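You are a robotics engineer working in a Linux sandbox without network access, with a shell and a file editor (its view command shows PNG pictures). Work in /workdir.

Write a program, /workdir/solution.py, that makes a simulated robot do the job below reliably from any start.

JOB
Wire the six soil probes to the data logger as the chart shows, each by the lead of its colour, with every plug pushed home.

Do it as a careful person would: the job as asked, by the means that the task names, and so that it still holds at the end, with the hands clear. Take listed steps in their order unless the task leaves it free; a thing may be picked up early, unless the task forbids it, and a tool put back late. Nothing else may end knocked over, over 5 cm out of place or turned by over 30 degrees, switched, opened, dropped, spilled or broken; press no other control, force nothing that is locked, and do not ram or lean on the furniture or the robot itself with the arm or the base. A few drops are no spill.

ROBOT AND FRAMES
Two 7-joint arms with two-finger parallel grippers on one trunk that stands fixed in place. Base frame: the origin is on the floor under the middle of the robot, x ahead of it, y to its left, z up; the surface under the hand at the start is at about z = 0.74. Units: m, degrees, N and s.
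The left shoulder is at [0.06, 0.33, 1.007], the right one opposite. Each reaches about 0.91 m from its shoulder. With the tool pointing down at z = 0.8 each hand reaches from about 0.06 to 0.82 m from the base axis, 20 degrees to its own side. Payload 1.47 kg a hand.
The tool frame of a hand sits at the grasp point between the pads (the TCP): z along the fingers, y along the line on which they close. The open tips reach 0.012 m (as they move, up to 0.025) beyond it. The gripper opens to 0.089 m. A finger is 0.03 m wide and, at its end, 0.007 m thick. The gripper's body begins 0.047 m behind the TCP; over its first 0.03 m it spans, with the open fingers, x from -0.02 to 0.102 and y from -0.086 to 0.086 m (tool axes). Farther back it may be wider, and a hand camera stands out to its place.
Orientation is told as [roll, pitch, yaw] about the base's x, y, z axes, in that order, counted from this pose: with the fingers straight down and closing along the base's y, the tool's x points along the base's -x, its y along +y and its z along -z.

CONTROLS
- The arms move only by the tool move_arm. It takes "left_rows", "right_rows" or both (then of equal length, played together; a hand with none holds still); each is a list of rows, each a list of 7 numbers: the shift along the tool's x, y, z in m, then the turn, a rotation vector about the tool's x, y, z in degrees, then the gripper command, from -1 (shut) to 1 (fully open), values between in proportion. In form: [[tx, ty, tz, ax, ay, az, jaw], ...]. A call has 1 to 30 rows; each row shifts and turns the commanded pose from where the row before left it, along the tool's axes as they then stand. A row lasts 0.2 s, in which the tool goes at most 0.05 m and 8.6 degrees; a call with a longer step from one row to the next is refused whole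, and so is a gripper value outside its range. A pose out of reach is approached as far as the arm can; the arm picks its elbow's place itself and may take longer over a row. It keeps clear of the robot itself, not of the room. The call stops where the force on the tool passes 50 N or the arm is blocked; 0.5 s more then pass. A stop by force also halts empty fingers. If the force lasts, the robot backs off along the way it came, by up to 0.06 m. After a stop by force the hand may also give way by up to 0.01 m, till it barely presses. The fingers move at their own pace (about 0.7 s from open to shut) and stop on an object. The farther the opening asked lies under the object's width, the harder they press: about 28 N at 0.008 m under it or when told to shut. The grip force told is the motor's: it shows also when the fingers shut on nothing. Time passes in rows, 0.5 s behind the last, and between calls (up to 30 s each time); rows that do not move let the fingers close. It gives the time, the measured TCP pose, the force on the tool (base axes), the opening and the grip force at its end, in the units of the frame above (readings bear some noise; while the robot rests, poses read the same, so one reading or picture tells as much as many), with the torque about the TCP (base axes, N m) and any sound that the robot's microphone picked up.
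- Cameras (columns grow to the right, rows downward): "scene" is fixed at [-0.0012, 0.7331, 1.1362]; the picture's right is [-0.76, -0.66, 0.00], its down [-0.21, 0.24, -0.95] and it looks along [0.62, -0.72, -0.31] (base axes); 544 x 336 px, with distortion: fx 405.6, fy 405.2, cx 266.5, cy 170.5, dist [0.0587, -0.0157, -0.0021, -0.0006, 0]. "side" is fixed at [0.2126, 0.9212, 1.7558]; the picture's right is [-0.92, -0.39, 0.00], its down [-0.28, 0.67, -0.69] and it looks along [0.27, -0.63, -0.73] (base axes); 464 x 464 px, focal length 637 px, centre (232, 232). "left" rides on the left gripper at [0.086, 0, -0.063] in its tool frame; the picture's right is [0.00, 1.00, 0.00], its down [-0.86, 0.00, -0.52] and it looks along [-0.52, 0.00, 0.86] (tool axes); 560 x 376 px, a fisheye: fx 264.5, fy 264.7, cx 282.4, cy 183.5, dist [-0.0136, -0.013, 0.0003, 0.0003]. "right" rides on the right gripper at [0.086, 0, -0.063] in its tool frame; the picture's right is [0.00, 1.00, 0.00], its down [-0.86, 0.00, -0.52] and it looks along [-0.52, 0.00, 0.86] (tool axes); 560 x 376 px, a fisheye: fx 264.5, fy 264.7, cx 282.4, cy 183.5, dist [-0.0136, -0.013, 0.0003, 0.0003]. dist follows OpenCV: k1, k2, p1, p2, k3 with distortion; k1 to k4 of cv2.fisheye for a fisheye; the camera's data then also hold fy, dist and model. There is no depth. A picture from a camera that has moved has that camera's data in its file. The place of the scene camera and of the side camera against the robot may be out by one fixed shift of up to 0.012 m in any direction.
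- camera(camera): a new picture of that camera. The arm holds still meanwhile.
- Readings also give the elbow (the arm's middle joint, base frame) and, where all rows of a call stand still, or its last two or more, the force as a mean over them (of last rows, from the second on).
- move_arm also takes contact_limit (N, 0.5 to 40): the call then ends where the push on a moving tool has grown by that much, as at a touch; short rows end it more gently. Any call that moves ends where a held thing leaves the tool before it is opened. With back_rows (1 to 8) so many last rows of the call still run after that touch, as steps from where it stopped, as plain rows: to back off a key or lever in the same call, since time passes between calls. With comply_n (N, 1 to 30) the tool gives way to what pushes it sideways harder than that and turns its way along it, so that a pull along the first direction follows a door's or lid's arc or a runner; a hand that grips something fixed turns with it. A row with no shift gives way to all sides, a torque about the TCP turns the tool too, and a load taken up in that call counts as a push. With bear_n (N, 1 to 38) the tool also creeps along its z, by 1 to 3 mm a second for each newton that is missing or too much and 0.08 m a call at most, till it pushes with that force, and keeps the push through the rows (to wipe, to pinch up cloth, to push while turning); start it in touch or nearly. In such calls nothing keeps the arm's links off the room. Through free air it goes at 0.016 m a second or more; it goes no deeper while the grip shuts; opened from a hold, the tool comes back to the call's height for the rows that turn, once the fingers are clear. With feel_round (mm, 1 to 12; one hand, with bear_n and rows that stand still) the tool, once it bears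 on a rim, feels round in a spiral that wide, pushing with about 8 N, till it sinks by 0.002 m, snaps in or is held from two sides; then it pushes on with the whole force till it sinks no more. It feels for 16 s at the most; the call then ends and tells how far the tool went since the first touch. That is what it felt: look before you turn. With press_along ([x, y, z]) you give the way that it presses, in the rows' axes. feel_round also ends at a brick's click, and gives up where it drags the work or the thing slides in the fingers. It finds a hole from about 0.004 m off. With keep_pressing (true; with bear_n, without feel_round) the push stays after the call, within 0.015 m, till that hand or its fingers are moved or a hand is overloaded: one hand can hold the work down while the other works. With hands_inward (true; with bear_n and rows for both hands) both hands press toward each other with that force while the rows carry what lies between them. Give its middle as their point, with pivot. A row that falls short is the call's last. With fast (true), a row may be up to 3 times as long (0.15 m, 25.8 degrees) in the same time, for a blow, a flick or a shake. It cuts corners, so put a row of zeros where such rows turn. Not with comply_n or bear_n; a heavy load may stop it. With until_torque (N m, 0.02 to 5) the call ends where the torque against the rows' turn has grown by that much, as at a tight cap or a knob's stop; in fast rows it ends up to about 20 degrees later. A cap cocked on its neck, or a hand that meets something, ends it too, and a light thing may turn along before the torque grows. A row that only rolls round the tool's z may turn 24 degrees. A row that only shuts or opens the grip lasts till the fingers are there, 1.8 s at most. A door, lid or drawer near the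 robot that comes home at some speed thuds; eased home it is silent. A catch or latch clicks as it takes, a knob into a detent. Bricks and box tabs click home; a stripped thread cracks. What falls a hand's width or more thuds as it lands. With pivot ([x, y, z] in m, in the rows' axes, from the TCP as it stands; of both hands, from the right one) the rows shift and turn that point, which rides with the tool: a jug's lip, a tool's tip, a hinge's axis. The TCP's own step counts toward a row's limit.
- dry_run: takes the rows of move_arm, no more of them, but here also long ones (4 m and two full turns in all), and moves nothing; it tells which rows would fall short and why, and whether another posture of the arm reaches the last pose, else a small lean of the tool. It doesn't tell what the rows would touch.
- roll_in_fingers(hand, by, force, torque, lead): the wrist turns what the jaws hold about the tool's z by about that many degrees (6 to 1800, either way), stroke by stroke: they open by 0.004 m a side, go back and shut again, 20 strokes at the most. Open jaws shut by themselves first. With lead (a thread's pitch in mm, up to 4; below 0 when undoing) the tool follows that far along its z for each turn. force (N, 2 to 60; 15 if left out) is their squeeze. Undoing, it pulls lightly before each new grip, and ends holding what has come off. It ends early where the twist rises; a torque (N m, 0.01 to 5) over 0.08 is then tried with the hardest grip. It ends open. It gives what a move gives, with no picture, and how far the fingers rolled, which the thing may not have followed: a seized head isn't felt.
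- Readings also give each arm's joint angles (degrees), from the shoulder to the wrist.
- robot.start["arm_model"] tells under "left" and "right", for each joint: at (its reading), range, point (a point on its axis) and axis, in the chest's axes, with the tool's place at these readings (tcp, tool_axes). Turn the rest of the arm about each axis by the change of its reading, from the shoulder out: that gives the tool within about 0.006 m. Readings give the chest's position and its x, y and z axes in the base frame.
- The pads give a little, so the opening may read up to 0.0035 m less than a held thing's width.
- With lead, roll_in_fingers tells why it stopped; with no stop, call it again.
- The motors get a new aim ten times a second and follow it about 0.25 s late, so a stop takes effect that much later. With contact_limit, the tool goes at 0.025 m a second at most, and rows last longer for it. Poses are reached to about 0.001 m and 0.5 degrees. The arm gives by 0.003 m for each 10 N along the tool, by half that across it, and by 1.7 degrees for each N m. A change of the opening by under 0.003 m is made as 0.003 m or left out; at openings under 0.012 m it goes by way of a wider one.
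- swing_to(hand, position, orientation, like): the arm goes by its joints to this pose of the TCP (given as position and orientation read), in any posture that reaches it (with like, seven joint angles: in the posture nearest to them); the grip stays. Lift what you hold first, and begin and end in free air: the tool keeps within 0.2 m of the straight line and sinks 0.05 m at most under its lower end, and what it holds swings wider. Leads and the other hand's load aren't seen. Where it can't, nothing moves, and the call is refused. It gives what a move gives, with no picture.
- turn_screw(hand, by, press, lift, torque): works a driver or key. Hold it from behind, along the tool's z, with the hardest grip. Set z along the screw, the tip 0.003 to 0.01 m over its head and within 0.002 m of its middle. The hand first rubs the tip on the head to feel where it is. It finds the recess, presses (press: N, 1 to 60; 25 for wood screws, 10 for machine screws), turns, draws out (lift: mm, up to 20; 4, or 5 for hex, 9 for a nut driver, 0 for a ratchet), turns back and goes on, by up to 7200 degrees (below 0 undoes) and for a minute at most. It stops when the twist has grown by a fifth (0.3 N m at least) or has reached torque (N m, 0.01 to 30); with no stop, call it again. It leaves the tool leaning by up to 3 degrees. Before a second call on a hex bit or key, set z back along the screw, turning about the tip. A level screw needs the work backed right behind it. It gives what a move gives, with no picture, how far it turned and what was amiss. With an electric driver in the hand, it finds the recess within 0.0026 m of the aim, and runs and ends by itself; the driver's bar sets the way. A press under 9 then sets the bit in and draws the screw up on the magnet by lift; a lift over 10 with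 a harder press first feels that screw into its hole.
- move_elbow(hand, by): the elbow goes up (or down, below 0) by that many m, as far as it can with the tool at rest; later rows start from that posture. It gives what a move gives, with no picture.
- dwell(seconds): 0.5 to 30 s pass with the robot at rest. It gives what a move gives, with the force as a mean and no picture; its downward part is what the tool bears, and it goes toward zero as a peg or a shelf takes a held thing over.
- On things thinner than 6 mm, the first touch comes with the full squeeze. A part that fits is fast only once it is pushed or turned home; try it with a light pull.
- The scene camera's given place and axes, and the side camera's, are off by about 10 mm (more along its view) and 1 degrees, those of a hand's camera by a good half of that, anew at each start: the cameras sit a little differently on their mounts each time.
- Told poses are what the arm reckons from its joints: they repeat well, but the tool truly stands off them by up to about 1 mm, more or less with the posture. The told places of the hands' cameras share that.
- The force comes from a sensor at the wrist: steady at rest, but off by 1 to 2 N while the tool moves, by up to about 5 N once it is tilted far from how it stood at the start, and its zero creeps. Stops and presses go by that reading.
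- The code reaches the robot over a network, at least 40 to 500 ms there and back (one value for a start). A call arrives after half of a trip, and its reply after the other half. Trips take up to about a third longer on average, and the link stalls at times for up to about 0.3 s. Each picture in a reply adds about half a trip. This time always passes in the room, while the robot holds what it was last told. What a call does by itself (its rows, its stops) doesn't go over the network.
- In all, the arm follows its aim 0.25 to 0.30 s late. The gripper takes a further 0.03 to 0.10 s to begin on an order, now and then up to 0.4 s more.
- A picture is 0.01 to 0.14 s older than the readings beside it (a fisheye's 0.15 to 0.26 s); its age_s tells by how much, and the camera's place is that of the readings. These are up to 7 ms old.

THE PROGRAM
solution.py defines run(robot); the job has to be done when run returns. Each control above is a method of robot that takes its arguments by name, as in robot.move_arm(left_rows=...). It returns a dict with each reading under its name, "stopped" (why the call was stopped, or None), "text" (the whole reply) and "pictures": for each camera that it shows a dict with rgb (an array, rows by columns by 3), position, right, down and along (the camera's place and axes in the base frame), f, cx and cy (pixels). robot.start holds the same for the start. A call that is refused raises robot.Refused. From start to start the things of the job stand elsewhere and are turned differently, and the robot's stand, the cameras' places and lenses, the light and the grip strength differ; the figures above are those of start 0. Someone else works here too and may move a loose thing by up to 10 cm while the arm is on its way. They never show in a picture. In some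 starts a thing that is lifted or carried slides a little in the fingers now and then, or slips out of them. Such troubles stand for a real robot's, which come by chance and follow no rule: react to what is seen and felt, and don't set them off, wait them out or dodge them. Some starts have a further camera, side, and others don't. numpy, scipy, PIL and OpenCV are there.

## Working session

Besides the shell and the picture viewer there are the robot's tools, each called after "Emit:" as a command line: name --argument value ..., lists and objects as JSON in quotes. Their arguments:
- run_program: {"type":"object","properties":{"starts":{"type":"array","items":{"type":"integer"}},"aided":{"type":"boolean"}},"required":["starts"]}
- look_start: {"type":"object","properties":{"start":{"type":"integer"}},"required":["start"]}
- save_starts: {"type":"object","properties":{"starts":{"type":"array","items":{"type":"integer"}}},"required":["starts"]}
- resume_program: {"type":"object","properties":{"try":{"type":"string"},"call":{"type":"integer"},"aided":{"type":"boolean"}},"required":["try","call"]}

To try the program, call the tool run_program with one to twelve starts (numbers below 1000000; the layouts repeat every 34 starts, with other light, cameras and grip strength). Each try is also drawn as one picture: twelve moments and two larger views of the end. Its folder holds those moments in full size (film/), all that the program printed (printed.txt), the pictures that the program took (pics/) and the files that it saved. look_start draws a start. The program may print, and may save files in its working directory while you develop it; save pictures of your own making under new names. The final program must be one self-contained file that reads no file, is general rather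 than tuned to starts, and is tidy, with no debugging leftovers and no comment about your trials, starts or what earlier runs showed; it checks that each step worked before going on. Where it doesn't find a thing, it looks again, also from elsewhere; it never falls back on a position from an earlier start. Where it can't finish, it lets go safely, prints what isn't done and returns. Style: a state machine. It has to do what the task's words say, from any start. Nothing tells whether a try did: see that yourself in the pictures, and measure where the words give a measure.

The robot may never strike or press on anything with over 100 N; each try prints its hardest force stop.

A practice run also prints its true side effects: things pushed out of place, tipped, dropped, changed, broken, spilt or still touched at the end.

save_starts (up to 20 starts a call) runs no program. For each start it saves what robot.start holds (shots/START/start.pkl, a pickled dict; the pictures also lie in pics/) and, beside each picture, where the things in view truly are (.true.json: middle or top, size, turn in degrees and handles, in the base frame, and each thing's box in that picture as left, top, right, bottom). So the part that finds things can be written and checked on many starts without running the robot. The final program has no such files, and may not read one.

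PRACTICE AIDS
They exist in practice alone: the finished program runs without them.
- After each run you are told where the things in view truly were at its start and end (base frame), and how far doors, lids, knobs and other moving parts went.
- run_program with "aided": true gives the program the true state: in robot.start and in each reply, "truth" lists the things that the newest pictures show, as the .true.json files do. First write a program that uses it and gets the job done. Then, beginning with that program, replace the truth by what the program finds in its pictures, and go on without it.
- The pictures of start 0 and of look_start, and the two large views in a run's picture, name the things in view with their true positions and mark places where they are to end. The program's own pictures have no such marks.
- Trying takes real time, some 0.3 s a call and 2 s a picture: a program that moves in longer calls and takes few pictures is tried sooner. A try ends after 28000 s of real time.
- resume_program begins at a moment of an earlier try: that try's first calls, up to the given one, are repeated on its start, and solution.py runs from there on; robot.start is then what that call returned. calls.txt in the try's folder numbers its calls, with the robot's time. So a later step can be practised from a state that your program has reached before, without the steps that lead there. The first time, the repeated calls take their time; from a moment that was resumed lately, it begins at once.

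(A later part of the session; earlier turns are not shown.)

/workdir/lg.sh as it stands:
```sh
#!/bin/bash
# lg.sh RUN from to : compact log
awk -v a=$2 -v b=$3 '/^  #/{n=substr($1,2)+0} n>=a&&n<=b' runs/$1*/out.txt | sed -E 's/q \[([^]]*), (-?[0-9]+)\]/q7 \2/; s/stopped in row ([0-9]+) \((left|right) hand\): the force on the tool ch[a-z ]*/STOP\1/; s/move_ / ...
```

Emit:
run_program --starts '[100,101,102,103,104,105,106,107,108,109,110,111]'

```text
start 100: the program ran to its end; ended at 1467 s after 647 calls; force stops 0; side effects: none; picture: runs/083_start100/film.png
truly, at the start (base frame, m): probe lead middle [0.482, 0.133, 0.742]; probe plug middle [0.386, 0.003, 0.746], turned 122.0 degrees; probe plug middle [0.42, -0.016, 0.746], turned 0.0 degrees; probe lead middle [0.536, 0.234, 0.743]; probe plug middle [0.468, 0.095, 0.746], turned 127.0 degrees; probe plug middle [0.501, 0.077, 0.746], turned -18.0 degrees; probe lead middle [0.525, 0.107, 0.746]; probe plug middle [0.51, -0.051, 0.746], turned 110.0 degrees; probe plug middle [0.548, -0.049, 0.746], turned 7.0 degrees; probe lead middle [0.354, -0.283, 0.741]; probe plug middle [0.378, -0.124, 0.746], turned -15.0 degrees; probe plug middle [0.414, -0.134, 0.746], turned -15.0 degrees; probe lead middle [0.479, -0.363, 0.742]; probe plug middle [0.479, -0.202, 0.746], turned 0.0 degrees; probe plug middle [0.517, -0.207, 0.746], turned 166.0 degrees; probe lead middle [0.553, -0.287, 0.742]
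truly, at the end (base frame, m): probe lead middle [0.526, 0.179, 0.758]; probe plug middle [0.583, 0.283, 0.785], turned 104.0 degrees; probe plug middle [0.624, 0.014, 0.785], turned -102.0 degrees; probe lead middle [0.535, 0.205, 0.754]; probe plug middle [0.631, 0.058, 0.785], turned -108.0 degrees; probe plug middle [0.592, 0.214, 0.785], turned 103.0 degrees; probe lead middle [0.519, 0.117, 0.762]; probe plug middle [0.61, -0.075, 0.785], turned 81.0 degrees; probe plug middle [0.602, 0.144, 0.785], turned 103.0 degrees; probe lead middle [0.537, -0.208, 0.772]; probe plug middle [0.621, -0.265, 0.785], turned -86.0 degrees; probe plug middle [0.617, -0.031, 0.785], turned 76.0 degrees; probe lead middle [0.47, -0.261, 0.755]; probe plug middle [0.622, -0.335, 0.785], turned 47.0 degrees; probe plug middle [0.595, -0.164, 0.785], turned 80.0 degrees; probe lead middle [0.558, -0.284, 0.773]
GRIP: the fingers don't get the purple plug alone
GRIP: the fingers don't get the purple plug alone
 0 not done 648 calls 1466 s

start 101: the program ran to its end; ended at 1449 s after 666 calls; force stops 0; side effects: none; picture: runs/083_start101/film.png
truly, at the start (base frame, m): probe lead middle [0.464, 0.443, 0.744]; probe plug middle [0.388, 0.304, 0.746], turned 169.0 degrees; probe plug middle [0.431, 0.282, 0.746], turned 152.0 degrees; probe lead middle [0.483, 0.463, 0.744]; probe plug middle [0.463, 0.283, 0.747], turned -172.0 degrees; probe plug middle [0.508, 0.336, 0.746], turned 158.0 degrees; probe lead middle [0.557, 0.449, 0.742]; probe plug middle [0.54, 0.29, 0.746], turned 4.0 degrees; probe plug middle [0.577, 0.29, 0.746], turned 179.0 degrees; probe lead middle [0.373, 0.023, 0.742]; probe plug middle [0.413, 0.179, 0.746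], turned -21.0 degrees; probe plug middle [0.449, 0.165, 0.746], turned -21.0 degrees; probe lead middle [0.448, -0.098, 0.742]; probe plug middle [0.455, 0.062, 0.746], turned -2.0 degrees; probe plug middle [0.493, 0.056, 0.746], turned 163.0 degrees; probe lead middle [0.566, -0.148, 0.742]
truly, at the end (base frame, m): probe lead middle [0.476, 0.345, 0.76]; probe plug middle [0.602, 0.479, 0.785], turned -89.0 degrees; probe plug middle [0.604, 0.218, 0.785], turned -98.0 degrees; probe lead middle [0.465, 0.335, 0.757]; probe plug middle [0.609, 0.41, 0.785], turned -89.0 degrees; probe plug middle [0.607, 0.262, 0.785], turned -90.0 degrees; probe lead middle [0.48, 0.245, 0.754]; probe plug middle [0.614, 0.34, 0.785], turned 97.0 degrees; probe plug middle [0.603, 0.128, 0.785], turned 90.0 degrees; probe lead middle [0.503, -0.009, 0.762]; probe plug middle [0.592, -0.059, 0.785], turned -83.0 degrees; probe plug middle [0.604, 0.172, 0.785], turned 88.0 degrees; probe lead middle [0.448, -0.06, 0.756]; probe plug middle [0.6, 0.038, 0.785], turned -90.0 degrees; probe plug middle [0.598, -0.128, 0.785], turned -80.0 degrees; probe lead middle [0.542, -0.069, 0.762]
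PUT_DOWN: the hand with the yellow plug is held back
GRIP: the yellow plug is not held well enough to be pushed
 0 not done 667 calls 1384 s

start 102: the program ran to its end; ended at 1613 s after 706 calls; force stops 0; side effects: none; picture: runs/083_start102/film.png
truly, at the start (base frame, m): probe lead middle [0.404, 0.375, 0.74]; probe plug middle [0.433, 0.2, 0.746], turned -166.0 degrees; probe plug middle [0.465, 0.25, 0.747], turned -176.0 degrees; probe lead middle [0.588, 0.433, 0.742]; probe plug middle [0.529, 0.284, 0.746], turned 105.0 degrees; probe plug middle [0.566, 0.274, 0.746], turned 48.0 degrees; probe lead middle [0.492, 0.281, 0.744]; probe plug middle [0.523, 0.131, 0.746], turned 22.0 degrees; probe plug middle [0.563, 0.129, 0.746], turned 23.0 degrees; probe lead middle [0.423, -0.098, 0.742]; probe plug middle [0.425, 0.063, 0.746], turned 0.0 degrees; probe plug middle [0.463, 0.058, 0.746], turned 165.0 degrees; probe lead middle [0.551, -0.173, 0.743]; probe plug middle [0.515, -0.012, 0.746], turned 10.0 degrees; probe plug middle [0.538, -0.018, 0.746], turned 9.0 degrees; probe lead middle [0.58, -0.108, 0.746]
truly, at the end (base frame, m): probe lead middle [0.537, 0.278, 0.762]; probe plug middle [0.638, 0.435, 0.785], turned -70.0 degrees; probe plug middle [0.688, 0.165, 0.785], turned -104.0 degrees; probe lead middle [0.524, 0.277, 0.758]; probe plug middle [0.688, 0.209, 0.785], turned -88.0 degrees; probe plug middle [0.662, 0.37, 0.785], turned 114.0 degrees; probe lead middle [0.539, 0.193, 0.758]; probe plug middle [0.686, 0.075, 0.785], turned 90.0 degrees; probe plug middle [0.686, 0.304, 0.785], turned 112.0 degrees; probe lead middle [0.549, 0.02, 0.757]; probe plug middle [0.672, -0.1, 0.785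], turned -93.0 degrees; probe plug middle [0.687, 0.12, 0.785], turned -85.0 degrees; probe lead middle [0.522, -0.092, 0.756]; probe plug middle [0.685, -0.015, 0.785], turned -88.0 degrees; probe plug middle [0.662, -0.169, 0.785], turned 76.0 degrees; probe lead middle [0.537, -0.145, 0.756]
GRIP: the purple plug is not held well enough to be pushed
GRIP: the white plug is not held well enough to be pushed
GRIP: the blue plug is not held well enough to be pushed
GRIP: the blue plug is not held well enough to be pushed
GRIP: the red plug is not held well enough to be pushed
GRIP: the fingers don't get the yellow plug alone
PUT_DOWN: the hand with the yellow plug is held back
 1 not done 707 calls 1519 s

start 103: the program ran to its end; ended at 1271 s after 597 calls; force stops 0; side effects: none; picture: runs/083_start103/film.png
truly, at the start (base frame, m): probe lead middle [0.305, 0.198, 0.742]; probe plug middle [0.317, 0.038, 0.746], turned -169.0 degrees; probe plug middle [0.355, 0.045, 0.746], turned -169.0 degrees; probe lead middle [0.453, 0.228, 0.743]; probe plug middle [0.404, 0.073, 0.747], turned -135.0 degrees; probe plug middle [0.446, 0.068, 0.747], turned -34.0 degrees; probe lead middle [0.406, 0.138, 0.743]; probe plug middle [0.465, -0.016, 0.746], turned -161.0 degrees; probe plug middle [0.496, 0.01, 0.746], turned 32.0 degrees; probe lead middle [0.369, -0.242, 0.744]; probe plug middle [0.318, -0.088, 0.746], turned -164.0 degrees; probe plug middle [0.354, -0.085, 0.746], turned -176.0 degrees; probe lead middle [0.381, -0.234, 0.744]; probe plug middle [0.41, -0.076, 0.746], turned 156.0 degrees; probe plug middle [0.448, -0.087, 0.746], turned 165.0 degrees; probe lead middle [0.553, -0.288, 0.742]
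truly, at the end (base frame, m): probe lead middle [0.442, 0.138, 0.759]; probe plug middle [0.571, 0.292, 0.785], turned -85.0 degrees; probe plug middle [0.572, 0.019, 0.785], turned 93.0 degrees; probe lead middle [0.425, 0.153, 0.757]; probe plug middle [0.572, 0.064, 0.785], turned 88.0 degrees; probe plug middle [0.58, 0.223, 0.785], turned -89.0 degrees; probe lead middle [0.444, 0.064, 0.76]; probe plug middle [0.571, -0.071, 0.785], turned 90.0 degrees; probe plug middle [0.589, 0.153, 0.785], turned 99.0 degrees; probe lead middle [0.483, -0.225, 0.763]; probe plug middle [0.567, -0.262, 0.785], turned 97.0 degrees; probe plug middle [0.572, -0.027, 0.785], turned 91.0 degrees; probe lead middle [0.434, -0.29, 0.757]; probe plug middle [0.571, -0.161, 0.785], turned -88.0 degrees; probe plug middle [0.577, -0.331, 0.785], turned -69.0 degrees; probe lead middle [0.548, -0.348, 0.75]
GRIP: the yellow plug is not held well enough to be pushed
GRIP: the fingers don't get the purple plug alone
GRIP: the fingers don't get the purple plug alone
 1 not done 598 calls 1305 s

start 104: the program ran to its end; ended at 1441 s after 660 calls; force stops 0; side effects: none; picture: runs/083_start104/film.png
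truly, at the start (base frame, m): probe lead middle [0.486, 0.359, 0.744]; probe plug middle [0.382, 0.238, 0.746], turned 153.0 degrees; probe plug middle [0.417, 0.213, 0.747], turned 171.0 degrees; probe lead middle [0.459, 0.228, 0.742]; probe plug middle [0.431, 0.065, 0.746], turned 30.0 degrees; probe plug middle [0.469, 0.072, 0.746], turned 18.0 degrees; probe lead middle [0.551, 0.283, 0.745]; probe plug middle [0.547, 0.123, 0.746], turned -1.0 degrees; probe plug middle [0.58, 0.128, 0.746], turned 7.0 degrees; probe lead middle [0.357, -0.219, 0.742]; probe plug middle [0.375, -0.059, 0.746], turned -13.0 degrees; probe plug middle [0.412, -0.068, 0.746], turned -13.0 degrees; probe lead middle [0.481, -0.295, 0.742]; probe plug middle [0.482, -0.134, 0.746], turned 3.0 degrees; probe plug middle [0.52, -0.139, 0.746], turned 150.0 degrees; probe lead middle [0.554, -0.21, 0.742]
truly, at the end (base frame, m): probe lead middle [0.488, 0.265, 0.761]; probe plug middle [0.617, 0.394, 0.785], turned 98.0 degrees; probe plug middle [0.608, 0.124, 0.785], turned -108.0 degrees; probe lead middle [0.478, 0.236, 0.759]; probe plug middle [0.618, 0.324, 0.785], turned 95.0 degrees; probe plug middle [0.612, 0.168, 0.785], turned 101.0 degrees; probe lead middle [0.512, 0.169, 0.759]; probe plug middle [0.62, 0.254, 0.785], turned 89.0 degrees; probe plug middle [0.603, 0.034, 0.785], turned -89.0 degrees; probe lead middle [0.493, -0.059, 0.761]; probe plug middle [0.647, -0.144, 0.785], turned -33.0 degrees; probe plug middle [0.606, 0.078, 0.785], turned -91.0 degrees; probe lead middle [0.496, -0.134, 0.759]; probe plug middle [0.648, -0.214, 0.785], turned -83.0 degrees; probe plug middle [0.597, -0.056, 0.785], turned -95.0 degrees; probe lead middle [0.547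, -0.182, 0.76]
 0 not done 661 calls 1439 s

start 105: the program ran to its end; ended at 1445 s after 660 calls; force stops 0; side effects: none; picture: runs/083_start105/film.png
truly, at the start (base frame, m): probe lead middle [0.405, 0.329, 0.74]; probe plug middle [0.455, 0.176, 0.746], turned -154.0 degrees; probe plug middle [0.489, 0.192, 0.746], turned -154.0 degrees; probe lead middle [0.556, 0.219, 0.744]; probe plug middle [0.498, 0.06, 0.746], turned 158.0 degrees; probe plug middle [0.553, 0.066, 0.747], turned -40.0 degrees; probe lead middle [0.583, 0.213, 0.743]; probe plug middle [0.602, 0.052, 0.746], turned 12.0 degrees; probe plug middle [0.64, 0.063, 0.746], turned 14.0 degrees; probe lead middle [0.54, -0.337, 0.743]; probe plug middle [0.455, -0.2, 0.746], turned 29.0 degrees; probe plug middle [0.49, -0.184, 0.747], turned 27.0 degrees; probe lead middle [0.528, -0.229, 0.744]; probe plug middle [0.516, -0.066, 0.746], turned -176.0 degrees; probe plug middle [0.55, -0.073, 0.746], turned 178.0 degrees; probe lead middle [0.628, -0.237, 0.742]
truly, at the end (base frame, m): probe lead middle [0.536, 0.193, 0.762]; probe plug middle [0.66, 0.33, 0.785], turned -89.0 degrees; probe plug middle [0.664, 0.062, 0.785], turned 91.0 degrees; probe lead middle [0.518, 0.185, 0.757]; probe plug middle [0.661, 0.26, 0.785], turned -94.0 degrees; probe plug middle [0.664, 0.106, 0.785], turned 95.0 degrees; probe lead middle [0.524, 0.076, 0.756]; probe plug middle [0.663, -0.028, 0.785], turned 92.0 degrees; probe plug middle [0.663, 0.19, 0.785], turned -169.0 degrees; probe lead middle [0.578, -0.166, 0.763]; probe plug middle [0.657, -0.2, 0.785], turned -67.0 degrees; probe plug middle [0.664, 0.016, 0.785], turned 18.0 degrees; probe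 lead middle [0.515, -0.189, 0.764]; probe plug middle [0.658, -0.27, 0.785], turned -83.0 degrees; probe plug middle [0.664, -0.118, 0.785], turned -88.0 degrees; probe lead middle [0.599, -0.224, 0.759]
GRIP: the red plug is not held well enough to be pushed
 0 not done 661 calls 1325 s

start 106: the program ran to its end; ended at 1373 s after 580 calls; force stops 0; side effects: none; picture: runs/083_start106/film.png
truly, at the start (base frame, m): probe lead middle [0.432, 0.302, 0.742]; probe plug middle [0.369, 0.154, 0.746], turned 154.0 degrees; probe plug middle [0.405, 0.143, 0.746], turned -6.0 degrees; probe lead middle [0.537, 0.274, 0.745]; probe plug middle [0.461, 0.134, 0.746], turned -17.0 degrees; probe plug middle [0.497, 0.119, 0.746], turned -21.0 degrees; probe lead middle [0.556, 0.37, 0.742]; probe plug middle [0.528, 0.212, 0.746], turned 143.0 degrees; probe plug middle [0.566, 0.21, 0.746], turned 5.0 degrees; probe lead middle [0.431, -0.147, 0.742]; probe plug middle [0.374, 0.003, 0.746], turned 16.0 degrees; probe plug middle [0.41, 0.012, 0.746], turned 179.0 degrees; probe lead middle [0.425, -0.193, 0.745]; probe plug middle [0.477, -0.04, 0.747], turned 167.0 degrees; probe plug middle [0.504, -0.059, 0.746], turned 162.0 degrees; probe lead middle [0.535, -0.099, 0.742]
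truly, at the end (base frame, m): probe lead middle [0.471, 0.291, 0.761]; probe plug middle [0.58, 0.431, 0.785], turned 106.0 degrees; probe plug middle [0.612, 0.173, 0.785], turned -157.0 degrees; probe lead middle [0.466, 0.316, 0.757]; probe plug middle [0.616, 0.218, 0.785], turned 91.0 degrees; probe plug middle [0.592, 0.362, 0.785], turned 102.0 degrees; probe lead middle [0.465, 0.191, 0.761]; probe plug middle [0.607, 0.083, 0.785], turned 88.0 degrees; probe plug middle [0.603, 0.293, 0.785], turned 99.0 degrees; probe lead middle [0.506, -0.058, 0.77]; probe plug middle [0.597, -0.103, 0.785], turned -83.0 degrees; probe plug middle [0.61, 0.128, 0.785], turned 80.0 degrees; probe lead middle [0.466, -0.115, 0.759]; probe plug middle [0.599, -0.173, 0.785], turned 78.0 degrees; probe plug middle [0.6, -0.006, 0.785], turned -94.0 degrees; probe lead middle [0.548, -0.134, 0.761]
GRIP: the fingers don't get the purple plug alone
GRIP: the fingers don't get the white plug alone
 0 not done 581 calls 1296 s

start 107: the program ran to its end; ended at 2665 s after 1203 calls; force stops 0; side effects: none; picture: runs/083_start107/film.png
truly, at the start (base frame, m): probe lead middle [0.408, 0.244, 0.743]; probe plug middle [0.39, 0.079, 0.747], turned 78.0 degrees; probe plug middle [0.427, 0.09, 0.747], turned 179.0 degrees; probe lead middle [0.452, 0.241, 0.743]; probe plug middle [0.467, 0.082, 0.747], turned 9.0 degrees; probe plug middle [0.501, 0.087, 0.747], turned 16.0 degrees; probe lead middle [0.588, 0.165, 0.742]; probe plug middle [0.567, 0.011, 0.746], turned 139.0 degrees; probe plug middle [0.604, 0.002, 0.746], turned 3.0 degrees; probe lead middle [0.381, -0.188, 0.742]; probe plug middle [0.365, -0.028, 0.746], turned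 6.0 degrees; probe plug middle [0.403, -0.029, 0.746], turned 171.0 degrees; probe lead middle [0.522, -0.309, 0.742]; probe plug middle [0.471, -0.168, 0.746], turned 57.0 degrees; probe plug middle [0.503, -0.147, 0.746], turned 177.0 degrees; probe lead middle [0.541, -0.202, 0.742]
truly, at the end (base frame, m): probe lead middle [0.528, 0.189, 0.758]; probe plug middle [0.624, 0.342, 0.785], turned 90.0 degrees; probe plug middle [0.654, 0.065, 0.785], turned -94.0 degrees; probe lead middle [0.517, 0.182, 0.756]; probe plug middle [0.655, 0.11, 0.785], turned -27.0 degrees; probe plug middle [0.619, 0.272, 0.785], turned 102.0 degrees; probe lead middle [0.578, 0.13, 0.761]; probe plug middle [0.646, -0.024, 0.784], turned -103.0 degrees; probe plug middle [0.614, 0.203, 0.785], turned -94.0 degrees; probe lead middle [0.565, -0.148, 0.779]; probe plug middle [0.64, -0.196, 0.785], turned 81.0 degrees; probe plug middle [0.654, 0.02, 0.785], turned 89.0 degrees; probe lead middle [0.49, -0.172, 0.758]; probe plug middle [0.652, -0.115, 0.785], turned 88.0 degrees; probe plug middle [0.632, -0.266, 0.785], turned 67.0 degrees; probe lead middle [0.52, -0.189, 0.761]
FEEL: the green plug doesn't find its socket
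REGRIP: the green plug has fallen off its socket
REGRIP: the logger slides although it is held
REGRIP: the white plug has fallen off its socket
RAKE: the left arm was stopped on its way
 2 not done 1204 calls 2305 s

start 108: the program ran to its end; ended at 2578 s after 1207 calls; force stops 0; side effects: none; picture: runs/083_start108/film.png
truly, at the start (base frame, m): probe lead middle [0.486, 0.312, 0.742]; probe plug middle [0.39, 0.183, 0.746], turned 140.0 degrees; probe plug middle [0.423, 0.164, 0.746], turned -20.0 degrees; probe lead middle [0.501, 0.185, 0.742]; probe plug middle [0.438, 0.037, 0.746], turned 154.0 degrees; probe plug middle [0.474, 0.026, 0.746], turned -6.0 degrees; probe lead middle [0.573, 0.173, 0.742]; probe plug middle [0.547, 0.015, 0.746], turned 167.0 degrees; probe plug middle [0.585, 0.013, 0.746], turned 8.0 degrees; probe lead middle [0.351, -0.297, 0.738]; probe plug middle [0.373, -0.136, 0.75], turned -18.0 degrees; probe plug middle [0.428, -0.156, 0.746], turned -20.0 degrees; probe lead middle [0.358, -0.19, 0.74]; probe plug middle [0.433, -0.047, 0.746], turned -32.0 degrees; probe plug middle [0.464, -0.07, 0.746], turned -27.0 degrees; probe lead middle [0.601, -0.231, 0.742]
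truly, at the end (base frame, m): probe lead middle [0.508, 0.181, 0.76]; probe plug middle [0.614, 0.33, 0.785], turned 115.0 degrees; probe plug middle [0.651, 0.066, 0.785], turned 97.0 degrees; probe lead middle [0.49, 0.182, 0.757]; probe plug middle [0.618, 0.26, 0.785], turned -138.0 degrees; probe plug middle [0.642, 0.111, 0.784], turned -87.0 degrees; probe lead middle [0.536, 0.119, 0.765]; probe plug middle [0.658, -0.023, 0.785], turned -84.0 degrees; probe plug middle [0.622, 0.19, 0.785], turned 92.0 degrees; probe lead middle [0.518, -0.135, 0.76]; probe plug middle [0.63, -0.2, 0.785], turned -93.0 degrees; probe plug middle [0.655, 0.021, 0.785], turned -85.0 degrees; probe lead middle [0.498, -0.188, 0.759]; probe plug middle [0.625, -0.27, 0.785], turned -91.0 degrees; probe plug middle [0.66, -0.114, 0.785], turned -82.0 degrees; probe lead middle [0.521, -0.205, 0.76]
d well enough to be pushed
GRIP: the yellow plug is not held well enough to be pushed
REGRIP: the logger slides although it is held
REGRIP: the logger slides although it is held
REGRIP: the logger slides although it is held
REGRIP: the logger slides although it is held
REGRIP: the logger slides although it is held
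RELEASE: something holds the left hand down
REGRIP: the yellow plug doesn't go home
 3 not done 1208 calls 2161 s

start 109: the program ran to its end; ended at 8355 s after 2932 calls; force stops 0; side effects: none; picture: runs/083_start109/film.png
truly, at the start (base frame, m): probe lead middle [0.457, 0.309, 0.742]; probe plug middle [0.445, 0.149, 0.746], turned 172.0 degrees; probe plug middle [0.483, 0.15, 0.746], turned 13.0 degrees; probe lead middle [0.565, 0.179, 0.742]; probe plug middle [0.508, 0.042, 0.746], turned 80.0 degrees; probe plug middle [0.539, 0.019, 0.746], turned -6.0 degrees; probe lead middle [0.618, 0.18, 0.742]; probe plug middle [0.588, 0.022, 0.746], turned 152.0 degrees; probe plug middle [0.626, 0.019, 0.746], turned 20.0 degrees; probe lead middle [0.488, -0.249, 0.742]; probe plug middle [0.422, -0.103, 0.746], turned 49.0 degrees; probe plug middle [0.458, -0.091, 0.746], turned 165.0 degrees; probe lead middle [0.548, -0.233, 0.742]; probe plug middle [0.5, -0.078, 0.746], turned 18.0 degrees; probe plug middle [0.537, -0.074, 0.746], turned 11.0 degrees; probe lead middle [0.617, -0.267, 0.744]
truly, at the end (base frame, m): probe lead middle [0.513, 0.205, 0.759]; probe plug middle [0.636, 0.349, 0.785], turned 109.0 degrees; probe plug middle [0.641, 0.076, 0.785], turned -85.0 degrees; probe lead middle [0.568, 0.246, 0.753]; probe plug middle [0.516, 0.079, 0.747], turned 151.0 degrees; probe plug middle [0.651, 0.28, 0.785], turned 102.0 degrees; probe lead middle [0.533, 0.271, 0.751]; probe plug middle [0.651, 0.173, 0.747], turned 61.0 degrees; probe plug middle [0.666, 0.212, 0.785], turned 105.0 degrees; probe lead middle [0.531, -0.097, 0.761]; probe plug middle [0.686, -0.199, 0.785], turned 80.0 degrees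; probe plug middle [0.641, 0.032, 0.785], turned 82.0 degrees; probe lead middle [0.542, -0.246, 0.761]; probe plug middle [0.677, -0.269, 0.785], turned -77.0 degrees; probe plug middle [0.641, -0.104, 0.785], turned -88.0 degrees; probe lead middle [0.541, -0.379, 0.751]
GRIP: the fingers don't get the purple plug alone
 3 not done 2933 calls 4374 s

start 110: the program ran to its end; ended at 1642 s after 697 calls; force stops 0; side effects: none; picture: runs/083_start110/film.png
truly, at the start (base frame, m): probe lead middle [0.451, 0.234, 0.743]; probe plug middle [0.444, 0.075, 0.746], turned 3.0 degrees; probe plug middle [0.48, 0.074, 0.746], turned 2.0 degrees; probe lead middle [0.478, 0.265, 0.743]; probe plug middle [0.52, 0.113, 0.747], turned -130.0 degrees; probe plug middle [0.559, 0.123, 0.746], turned 24.0 degrees; probe lead middle [0.613, 0.167, 0.742]; probe plug middle [0.586, 0.011, 0.746], turned 157.0 degrees; probe plug middle [0.624, 0.005, 0.746], turned 1.0 degrees; probe lead middle [0.492, -0.161, 0.742]; probe plug middle [0.506, -0.036, 0.746], turned 61.0 degrees; probe plug middle [0.538, -0.015, 0.746], turned -165.0 degrees; probe lead middle [0.541, -0.318, 0.742]; probe plug middle [0.505, -0.161, 0.746], turned -180.0 degrees; probe plug middle [0.543, -0.157, 0.746], turned 169.0 degrees; probe lead middle [0.638, -0.297, 0.742]
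truly, at the end (base frame, m): probe lead middle [0.544, 0.138, 0.759]; probe plug middle [0.653, 0.287, 0.785], turned 103.0 degrees; probe plug middle [0.686, 0.019, 0.785], turned 94.0 degrees; probe lead middle [0.523, 0.123, 0.756]; probe plug middle [0.685, 0.064, 0.785], turned 93.0 degrees; probe plug middle [0.664, 0.218, 0.785], turned 102.0 degrees; probe lead middle [0.535, 0.021, 0.759]; probe plug middle [0.689, -0.071, 0.785], turned 92.0 degrees; probe plug middle [0.675, 0.149, 0.785], turned 100.0 degrees; probe lead middle [0.563, -0.134, 0.754]; probe plug middle [0.683, -0.251, 0.785], turned -78.0 degrees; probe plug middle [0.687, -0.026, 0.785], turned -78.0 degrees; probe lead middle [0.561, -0.282, 0.757]; probe plug middle [0.682, -0.321, 0.785], turned -85.0 degrees; probe plug middle [0.691, -0.161, 0.785], turned 75.0 degrees; probe lead middle [0.636, -0.293, 0.767]
GRIP: the purple plug is not held well enough to be pushed
GRIP: the purple plug has slipped in the fingers
GRIP: the purple plug is not held well enough to be pushed
GRIP: the fingers don't get the red plug alone
 0 not done 698 calls 1463 s

start 111: the program ran to its end; ended at 1729 s after 770 calls; force stops 0; side effects: none; picture: runs/083_start111/film.png
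truly, at the start (base frame, m): probe lead middle [0.478, 0.246, 0.742]; probe plug middle [0.422, 0.095, 0.746], turned 156.0 degrees; probe plug middle [0.459, 0.086, 0.746], turned -4.0 degrees; probe lead middle [0.557, 0.216, 0.742]; probe plug middle [0.516, 0.06, 0.746], turned 162.0 degrees; probe plug middle [0.554, 0.055, 0.746], turned 2.0 degrees; probe lead middle [0.652, 0.219, 0.792]; probe plug middle [0.601, 0.092, 0.746], turned 165.0 degrees; probe plug middle [0.639, 0.082, 0.746], turned -10.0 degrees; probe lead middle [0.435, -0.301, 0.743]; probe plug middle [0.447, -0.127, 0.747], turned -13.0 degrees; probe plug middle [0.504, -0.17, 0.747], turned -12.0 degrees; probe lead middle [0.484, -0.195, 0.742]; probe plug middle [0.502, -0.035, 0.746], turned -3.0 degrees; probe plug middle [0.539, -0.043, 0.746], turned 155.0 degrees; probe lead middle [0.592, -0.25, 0.742]
truly, at the end (base frame, m): probe lead middle [0.544, 0.249, 0.77]; probe plug middle [0.657, 0.381, 0.785], turned 93.0 degrees; probe plug middle [0.673, 0.118, 0.785], turned 90.0 degrees; probe lead middle [0.542, 0.224, 0.77]; probe plug middle [0.673, 0.162, 0.785], turned 83.0 degrees; probe plug middle [0.657, 0.311, 0.785], turned 92.0 degrees; probe lead middle [0.561, 0.198, 0.766]; probe plug middle [0.672, 0.028, 0.785], turned -90.0 degrees; probe plug middle [0.656, 0.241, 0.785], turned 108.0 degrees; probe lead middle [0.612, -0.081, 0.769]; probe plug middle [0.662, -0.155, 0.785], turned -74.0 degrees; probe plug middle [0.673, 0.072, 0.785], turned 88.0 degrees; probe lead middle [0.519, -0.141, 0.759]; probe plug middle [0.673, -0.063, 0.785], turned -89.0 degrees; probe plug middle [0.669, -0.224, 0.785], turned 58.0 degrees; probe lead middle [0.547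, -0.152, 0.76]
 0 not done 771 calls 1679 s
```

```bash
cd /workdir; for s in 102 103; do grep "Not done" runs/083_start$s/out.txt; python sl.py 083_start$s | cut -c1-200; done
```

```text
Not done: the purple plug is not home in its logger.
boxes [(0.674, 0.374, 20.5), (0.698, 0.097, -1.1), (0.673, -0.171, -9.0)]
47 red 0.431,0.203,-76 c0.03 >0.0 l-60 (7,0,9,0) d4.9(3.4|1) 8.6 10.3 SNAP 13.5
85 purple 0.642,0.038,71 c0.06 >2.2 r-60 (7,-7,9,0) r7/12 !94 GRIP: the purple plug is not held well enough to be pushed
110 purple 0.554,0.041,75 c0.04 >2.2 r-60 (7,0,9,0) r7/12 d5.3(3.8|1) 10.3 13.1 SNAP 15.1
144 white 0.539,-0.018,98 c0.19 >2.1 r-60 (7,0,9,-2) r14/12 !153 GRIP: the white plug is not held well enough to be pushed
169 white 0.474,-0.076,132 c0.03 >2.1 r-60 (7,0,9,0) r14/12 d1.9(4.1|2) 9.4 10.8 SNAP 15.1
206 blue 0.425,0.062,82 c0.13 >2.0 l10 (12,0,9,0) r-7/12 !215 GRIP: the blue plug is not held well enough to be pushed
233 blue 0.507,0.040,75 c0.05 >2.0 l10 (12,0,9,0) r-7/12 !242 GRIP: the blue plug is not held well enough to be pushed
258 blue 0.555,0.017,71 c0.05 >2.0 l10 (12,0,9,0) r-7/12 d2.8(3.9|2) 10.5 SNAP 15.1
293 yellow 0.565,0.276,-105 c0.04 >0.1 l-60 (7,0,9,0) r-7/12 d5.9(2.6|1) 11.0 SNAP 14.8
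326 green 0.560,0.131,-68 c0.03 >0.2 l-60 (7,0,9,0) r-14/12 d5.4(3.3|1) 9.3 SNAP 12.5
362 red 0.467,0.251,-79 c0.12 >1.1 l-60 (3,0,9,0) r-7/12 !371 GRIP: the red plug is not held well enough to be pushed
387 red 0.552,0.229,-78 c0.04 >1.1 l-60 (3,0,9,0) r-7/12 d1.8(-0.3|1) d2.8(4.2|1) 7.8 8.3 8.8 9.6 10.4 REGRIP @-4.5 11.9 SNAP 14.1
435 blue 0.463,0.058,91 c0.02 >1.2 l10 (3,0,9,0) d5.4(3.1|3) 13.3 SNAP 17.6
470 white 0.522,-0.058,90 c0.08 >1.5 l10 (12,0,9,0) r-7/12 d6.1(3.6|1) 11.2 11.6 12.7 13.8 SNAP 17.4
509 green 0.520,0.133,-71 c0.07 >1.3 l-60 (7,0,9,0) r-20/12 d5.1(3.9|1) 9.9 SNAP 14.1
550 purple 0.589,-0.030,81 c0.27 >1.4 l-60 (0,0,69,0) relay
578 purple 0.568,-0.039,-127 c0.23 >1.4 l10 (0,0,-32,0) relay
607 yellow 0.527,0.281,-95 c0.43 >1.0 l-60 (7,0,9,0) !613 GRIP: the fingers don't get the yellow plug alone
619 yellow 0.529,0.276,-92 c0.60 >1.0 l-60 (0,0,-16,0) relay !637 PUT_DOWN: the hand with the yellow plug is held back
645 yellow 0.504,0.318,-89 c0.11 >1.0 l-60 (7,0,9,0) d4.9(3.7|2) 7.8 9.1 11.1 SNAP 13.4 SEARCH SEARCH SEARCH SEARCH SEARCH SEARCH SEARCH FINISH !706 Not done: the purple plug is not home in its logger
Not done: the purple plug is not home in its logger.
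boxes [(0.592, 0.225, 7.7), (0.584, -0.048, -0.1), (0.59, -0.329, 8.1)]
45 red 0.317,0.041,-79 c0.10 >0.0 l-60 (7,0,9,0) d5.8(2.8|1) 9.3 9.9 12.0 SNAP 14.1
84 blue 0.319,-0.090,106 c0.09 >2.0 r-60 (7,0,9,0) d5.4(3.1|3) 10.2 13.9 SNAP 15.8
118 purple 0.547,-0.129,98 c0.25 >2.2 r-60 RAKE
128 white 0.447,-0.088,76 c0.01 >2.1 r-60 (7,0,9,0) d5.3(4.8|1) 10.6 SNAP 15.4
164 yellow 0.447,0.071,-104 c0.11 >0.1 l-60 (7,0,9,0) !174 GRIP: the yellow plug is not held well enough to be pushed
190 yellow 0.415,0.013,-107 c0.09 >0.1 l-60 (7,0,9,0) d4.2(5.3|1) 10.5 SNAP 14.4
223 green 0.496,0.016,-74 c0.04 >0.2 l-60 (7,0,9,0) r-14/12 d4.6(3.8|4) 9.9 SNAP 14.3
261 purple 0.501,-0.136,117 c0.09 >2.2 r-25 (7,0,9,0) !267 GRIP: the fingers don't get the purple plug alone
273 purple 0.494,-0.138,106 c0.26 >2.2 r-25 (7,0,9,0) !279 GRIP: the fingers don't get the purple plug alone
285 purple 0.502,-0.137,116 c0.31 >2.2 r-25 (0,0,-32,0) relay
313 purple 0.463,-0.180,102 c0.01 >2.2 r-25 (7,0,9,0) d6.2(4.4|1) 9.4 SNAP 12.6
350 red 0.353,0.058,-81 c0.04 >1.1 r-25 (3,0,9,0) r-7/12 d3.9(3.9|1) 9.7 SNAP 14.1
384 green 0.467,-0.014,-69 c0.07 >1.3 r-25 (7,0,9,0) r-20/12 d4.6(4.5|3) SNAP 13.1
420 white 0.407,-0.091,76 c0.02 >1.5 l10 (7,0,9,0) r-7/12 d1.9(-0.2|1) d5.2(4.5|1) 10.3 11.0 SNAP 15.4
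458 blue 0.374,-0.102,97 c0.01 >1.2 l10 (3,0,9,0) d5.4(3.6|5) SNAP 15.2
496 yellow 0.439,0.006,-67 c0.24 >1.0 r-25 (0,0,-32,0) relay
521 yellow 0.464,0.060,-59 c0.17 >1.0 r-25 (3,0,9,0) r-7/12 d1.0(0.6|-0) d-0.4(0.0|0) d0.4(0.4|-0) d3.5(3.7|1) 8.8 11.1 SNAP 14.5 SEARCH SEARCH SEARCH SEARCH SEARCH SEARCH SEARCH FINISH !597 Not done:
```

View /workdir/runs/083_start103/film.png

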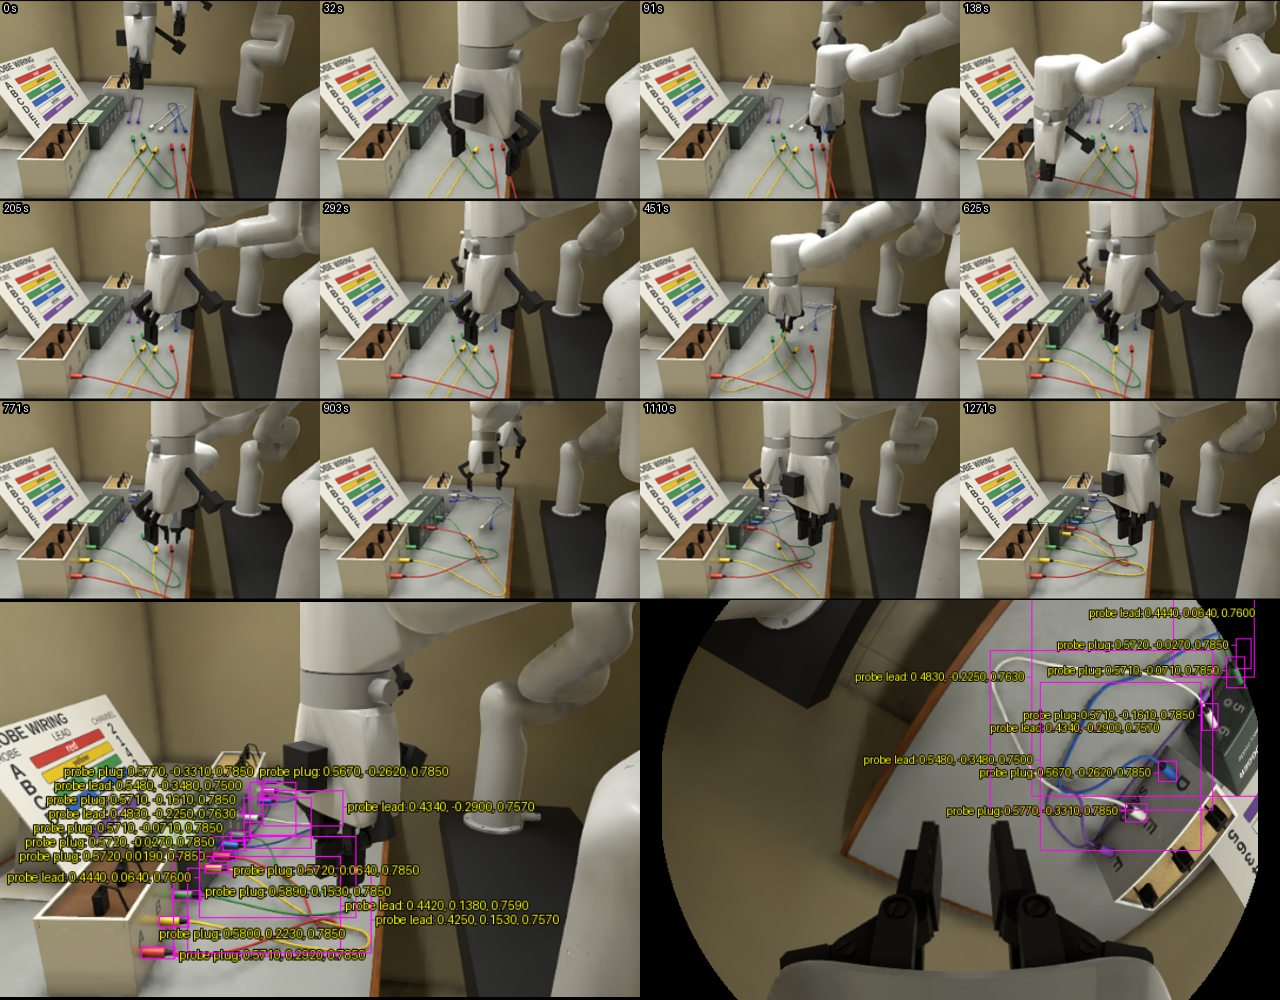

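```bash
cd /workdir && cat mix.py; grep -E "==|camera" runs/083_start103/out.txt | tail -42 | cut -c1-60 | tr '\n' ';'; echo; grep -E "==|camera" runs/083_start102/out.txt | sed -n '/purple.*0.589/,$p' | cut -c1-160 | head -40
```

```text
import sys
from dev import *
# mix.py run:n[:x0,y0,x1,y1] ... -> v/a.png
ims=[]
for a in sys.argv[1:]:
    p=a.split(':'); V={v.n:v for v in views(p[0])}; n=min(V,key=lambda k:abs(k-int(p[1]))); im=V[n].rgb[::-1,::-1]
    c=[int(x) for x in p[2].split(',')] if len(p)>2 else (0,0,560,376)
    im=im[c[1]:c[3],c[0]:c[2]]; s=590/im.shape[1]; im=cv2.resize(im,(590,396),interpolation=cv2.INTER_CUBIC)
    ims.append(label(im,f'{p[0][-7:]} {n}'))
save(ims,2)
 == PLAN [0.5917 0.2258 0.7849 7.6] [0.5838 -0.0475 0.7849 -; == LOOK yellow [0.4377 0.0089 0.7465] yaw -67 sc 0.83 c 0.2;  #496 camera right; == GRIP yellow [0.4388 0.0062 0.7464] yaw -67 sc 0.86 c 0.2;  #499 camera right; == PUT_DOWN  (cpu 80); == LOOK yellow [0.4639 0.0598 0.7464] yaw -67 sc 1.00 c 0.1;  #521 camera right; == GRIP yellow [0.4644 0.0598 0.7464] yaw -59 sc 0.95 c 0.1;  #524 camera right; == CARRY  (cpu 83); == AIM  (cpu 83);  #542 camera right; == FEEL  (cpu 83); == PUSH  (cpu 83); == RELEASE  (cpu 83);  #561 camera right; == PLAN [0.5917 0.2258 0.7849 7.6] [0.5839 -0.0479 0.7849 -; == SEARCH  (cpu 83);  #568 camera right; == PLAN [0.5917 0.2258 0.7849 7.6] [0.5839 -0.0479 0.7849 -; == SEARCH  (cpu 85);  #573 camera left; == PLAN [0.5917 0.2258 0.7849 7.6] [0.5839 -0.0479 0.7849 -; == LOOK purple [ 0.5719 -0.1352  0.7464] yaw 90 sc 0.90 c 0;  #579 camera right; == PLAN [0.5917 0.2258 0.7849 7.6] [0.5839 -0.0479 0.7849 -; == SEARCH  (cpu 88);  #582 camera right; == PLAN [0.5917 0.2258 0.7849 7.6] [0.5839 -0.0479 0.7849 -; == SEARCH  (cpu 89);  #587 camera left; == PLAN [0.5917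 0.2258 0.7849 7.6] [0.5839 -0.0479 0.7849 -; == SEARCH  (cpu 91);  #589 camera left; == PLAN [0.5917 0.2258 0.7849 7.6] [0.5839 -0.0479 0.7849 -; == SEARCH  (cpu 92);  #594 camera right; == PLAN [0.5917 0.2258 0.7849 7.6] [0.5839 -0.0479 0.7849 -; == SEARCH  (cpu 94); == FINISH  (cpu 94); == REPORT  (cpu 94);
```

```bash
cd /workdir && grep -E "==|camera" runs/083_start102/out.txt | awk '/#550 /{p=1} p' | cut -c1-170 | grep -v "== PLAN" | head -34 | tr '\n' ';'; grep -E "LOOK purple|RAKE" runs/083_start103/out.txt | cut -c1-170;  python mix.py 083_start103:118 083_start103:579 083_start102:578 083_start102:645
```

```text
  #550 camera left; == GRIP purple [ 0.5888 -0.0301  0.7455] yaw 81 sc 0.89 c 0.27 > 1.4 left sw -60 grip (0, 0, 69, 0) roll None spot [0.6022 0.0614 0.7455] 81 (cpu 78); == PUT_DOWN  (cpu 78); == LOOK purple [0.6022 0.0614 0.7455] yaw 81 sc 1.00 c 0.03 > 1.4 left sw 10 grip (7, 0, 9, 0) roll 0/12 (cpu 78);  #576 camera left; == LOOK purple [ 0.5692 -0.0376  0.7455] yaw -130 sc 0.80 c 0.23 > 1.4 left sw 10 grip (0, 0, -32, 0) roll None spot [0.5302 0.0854 0.7455] -130 (cpu 83);  #578 camera left; == GRIP purple [ 0.5678 -0.0392  0.7455] yaw -127 sc 0.99 c 0.23 > 1.4 left sw 10 grip (0, 0, -32, 0) roll None spot [ 0.5782 -0.1306  0.7455] -127 (cpu 85);  #581 camera left; == PUT_DOWN  (cpu 86); == LOOK purple [ 0.5782 -0.1306  0.7455] yaw -127 sc 1.00 c 0.09 > 1.4 left sw -60 grip (12, 0, 9, 0) roll -20/12 (cpu 86);  #605 camera left; == LOOK yellow [0.5274 0.281  0.7456] yaw -95 sc 0.96 c 0.43 > 1.0 left sw -60 grip (7, 0, 9, 0) roll 0/12 (cpu 89);  #607 camera left; == GRIP yellow [0.5275 0.2811 0.7456] yaw -95 sc 1.03 c 0.43 > 1.0 left sw -60 grip (7, 0, 9, 0) roll 0/12 (cpu 91);  #610 camera left; == RECOVER  (cpu 91);  #616 camera left; == LOOK yellow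 [0.5275 0.2811 0.7456] yaw -95 sc 1.01 c 0.61 > 1.0 left sw -60 grip (0, 0, 87, 0) roll None spot [0.4822 0.3254 0.7455] -95 (cpu 93);  #619 camera left; == GRIP yellow [0.5286 0.2757 0.7456] yaw -92 sc 1.04 c 0.60 > 1.0 left sw -60 grip (0, 0, -16, 0) roll None spot [0.4822 0.3254 0.7455] -92 (cpu 95);  #622 camera left; == PUT_DOWN  (cpu 95); == RECOVER  (cpu 95);  #642 camera left; == LOOK yellow [0.5032 0.3179 0.7455] yaw -90 sc 0.99 c 0.11 > 1.0 left sw -60 grip (7, 0, 9, 0) roll 0/12 (cpu 97);  #645 camera left; == GRIP yellow [0.5038 0.3177 0.7455] yaw -89 sc 0.98 c 0.11 > 1.0 left sw -60 grip (7, 0, 9, 0) roll 0/12 (cpu 98);  #648 camera left; == CARRY  (cpu 98); == AIM  (cpu 98);  #666 camera left; == FEEL  (cpu 98); == PUSH  (cpu 98); == LOOK purple [ 0.5479 -0.1307  0.7464] yaw 100 sc 0.95 c 0.25 > 2.2 right sw -60 grip None roll None (cpu 29)
 == RAKE purple [ 0.5472 -0.1287  0.7463] yaw 98 sc 0.92 c 0.25 > 2.2 right sw -60 grip None roll None (cpu 31)
 == LOOK purple [ 0.5029 -0.1352  0.7464] yaw 110 sc 0.72 c 0.29 > 2.2 right sw -25 grip (7, 0, 9, 6) roll 0/12 (cpu 49)
 == LOOK purple [ 0.4937 -0.1377  0.7465] yaw 107 sc 0.97 c 0.23 > 2.2 right sw -25 grip (0, 0, -32, 0) roll None spot [ 0.4639 -0.1802  0.7464] 107 (cpu 53)
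 == LOOK purple [ 0.5016 -0.1364  0.7465] yaw 116 sc 0.98 c 0.31 > 2.2 right sw -25 grip (0, 0, -32, 0) roll None spot [ 0.4639 -0.1802  0.7464] 116 (cpu 57)
 == LOOK purple [ 0.4639 -0.1802  0.7464] yaw 116 sc 1.00 c 0.01 > 2.2 right sw -25 grip (7, 0, 9, 0) roll 0/12 (cpu 58)
 == LOOK purple [ 0.5719 -0.1352  0.7464] yaw 90 sc 0.90 c 0.29 > 1.4 right sw -25 grip None roll None (cpu 86)
```

View /workdir/v/a.png

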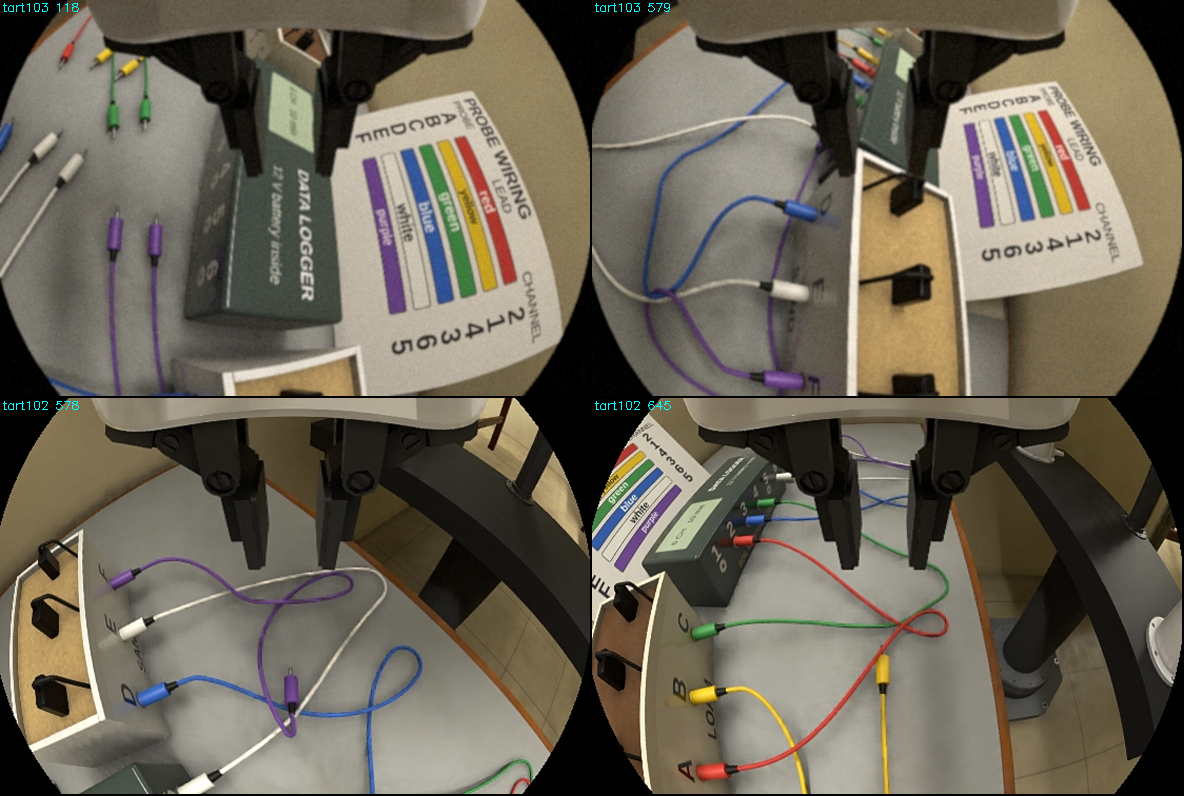

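```bash
cd /workdir && grep -E "camera" runs/083_start102/out.txt | tail -16 | tr '\n' ';'; ./lg.sh 083_start102 581 605 150 | grep -v "==" | cut -c1-130; python mix.py 083_start102:605 083_start102:689 083_start103:568 083_start103:573
```

```text
  #610 camera left;  #616 camera left;  #619 camera left;  #622 camera left;  #642 camera left;  #645 camera left;  #648 camera left;  #666 camera left;  #676 camera left;  #682 camera left;  #687 camera right;  #689 camera right;  #694 camera left;  #696 camera left;  #698 camera left;  #703 camera right;  #581 camera left
  #582 l 1 [0.5492 -0.0646 0.7816] [0.0 -0.3 -127.2] q7 86 F [-0.1 1.7 -0.8] gap 0.0227 t 1325.8 
  #583 l 7 [0.5491 -0.0646 0.7692] [0.0 -0.3 -127.2] q7 86 F [0.0 1.6 -0.9] gap 0.0227 t 1328.0 
  #584 l 12 [0.5492 -0.0646 0.7653] [0.0 -0.2 -127.2] q7 86 F [-0.1 1.7 -0.2] gap 0.0227 t 1330.9 >> STOP10
  #585 l 1 [0.5492 -0.0648 0.7665] [0.1 -0.2 -127.2] q7 86 F [0.0 1.8 -1.1] gap 0.0227 t 1331.9 
  #586 l 1 [0.5492 -0.0648 0.7665] [0.1 -0.2 -127.2] q7 86 F [0.0 1.8 -1.0] gap 0.0035 t 1333.2 
  #587 l 1 [0.5489 -0.0648 0.7685] [0.1 -0.2 -127.2] q7 86 F [0.0 1.6 -1.1] gap 0.0035 t 1334.2 
  #588 l 9 [0.5494 -0.0645 0.7943] [0.1 -0.2 -127.2] q7 86 F [0.0 1.6 -1.3] gap 0.0035 t 1336.8 
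  #589 l 12 [0.5496 -0.0643 0.8285] [0.1 -0.2 -127.2] q7 86 F [-0.2 1.6 -1.3] gap 0.0035 t 1340.0 
  #590 l 6 [0.5505 -0.0798 0.8284] [0.0 -0.2 -127.2] q7 87 F [0.0 1.6 -1.2] gap 0.0035 t 1342.0 
  #591 l 6 [0.5524 -0.0969 0.8286] [0.2 0.2 -126.8] q7 89 F [0.0 1.5 -1.1] gap 0.0035 t 1344.0 
  #592 l 5 [0.5541 -0.1115 0.8285] [0.1 0.0 -126.9] q7 90 F [-0.2 1.8 -1.4] gap 0.0035 t 1345.8 
  #593 l 6 [0.5562 -0.1252 0.8286] [0.1 0.0 -126.9] q7 91 F [-0.1 1.8 -1.5] gap 0.0035 t 1347.7 
  #594 l 6 [0.557 -0.1408 0.8283] [0.1 0.0 -126.9] q7 92 F [-0.3 1.6 -1.2] gap 0.0035 t 1349.7 
  #595 l 6 [0.5592 -0.1563 0.8288] [0.1 0.0 -126.9] q7 94 F [-0.2 1.6 -1.3] gap 0.0035 t 1351.7 
  #596 l 17 [0.5589 -0.1562 0.7778] [-0.2 0.1 -126.9] q7 94 F [0.2 1.2 -0.6] gap 0.0035 t 1355.9 
  #597 l 14 [0.5599 -0.1569 0.7722] [-0.2 0.1 -126.9] q7 94 F [0.0 1.2 1.0] gap 0.0035 t 1358.6 >> STOP10
  #598 l 1 [0.5589 -0.1559 0.7722] [-0.3 0.1 -126.9] q7 94 F [-0.8 1.8 0.5] gap 0.0216 t 1359.8 
  #599 l 28 [0.5224 -0.1219 0.9283] [-0.2 0.1 -126.9] q7 94 F [-0.3 1.6 -1.3] gap 0.0221 t 1367.7 
  #600 l 1 [0.5223 -0.1219 0.9283] [-0.3 0.1 -126.9] q7 94 F [-0.3 1.6 -1.2] gap 0.0888 t 1369.1 
  #601 l 3 [0.4599 -0.1216 0.9892] [-0.2 0.1 -126.9] q7 99 F [-0.4 1.6 -1.4] gap 0.0888 t 1370.5 
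  #602 swing l 0 [0.4794 0.0796 0.9806] [0.0 -0.2 -109.4] q7 67 F [-0.5 1.4 -1.2] gap 0.0888 t 1373.2 
  #603 l 9 [0.5563 -0.094 0.9297] [0.1 -12.1 -126.8] q7 67 F [-0.2 1.5 -1.1] gap 0.0888 t 1375.8 
  #604 l 1 [0.5563 -0.0939 0.9297] [0.1 -12.1 -126.8] q7 67 F [-0.3 1.5 -1.0] gap 0.0216 t 1377.3 
  #605 camera left
```

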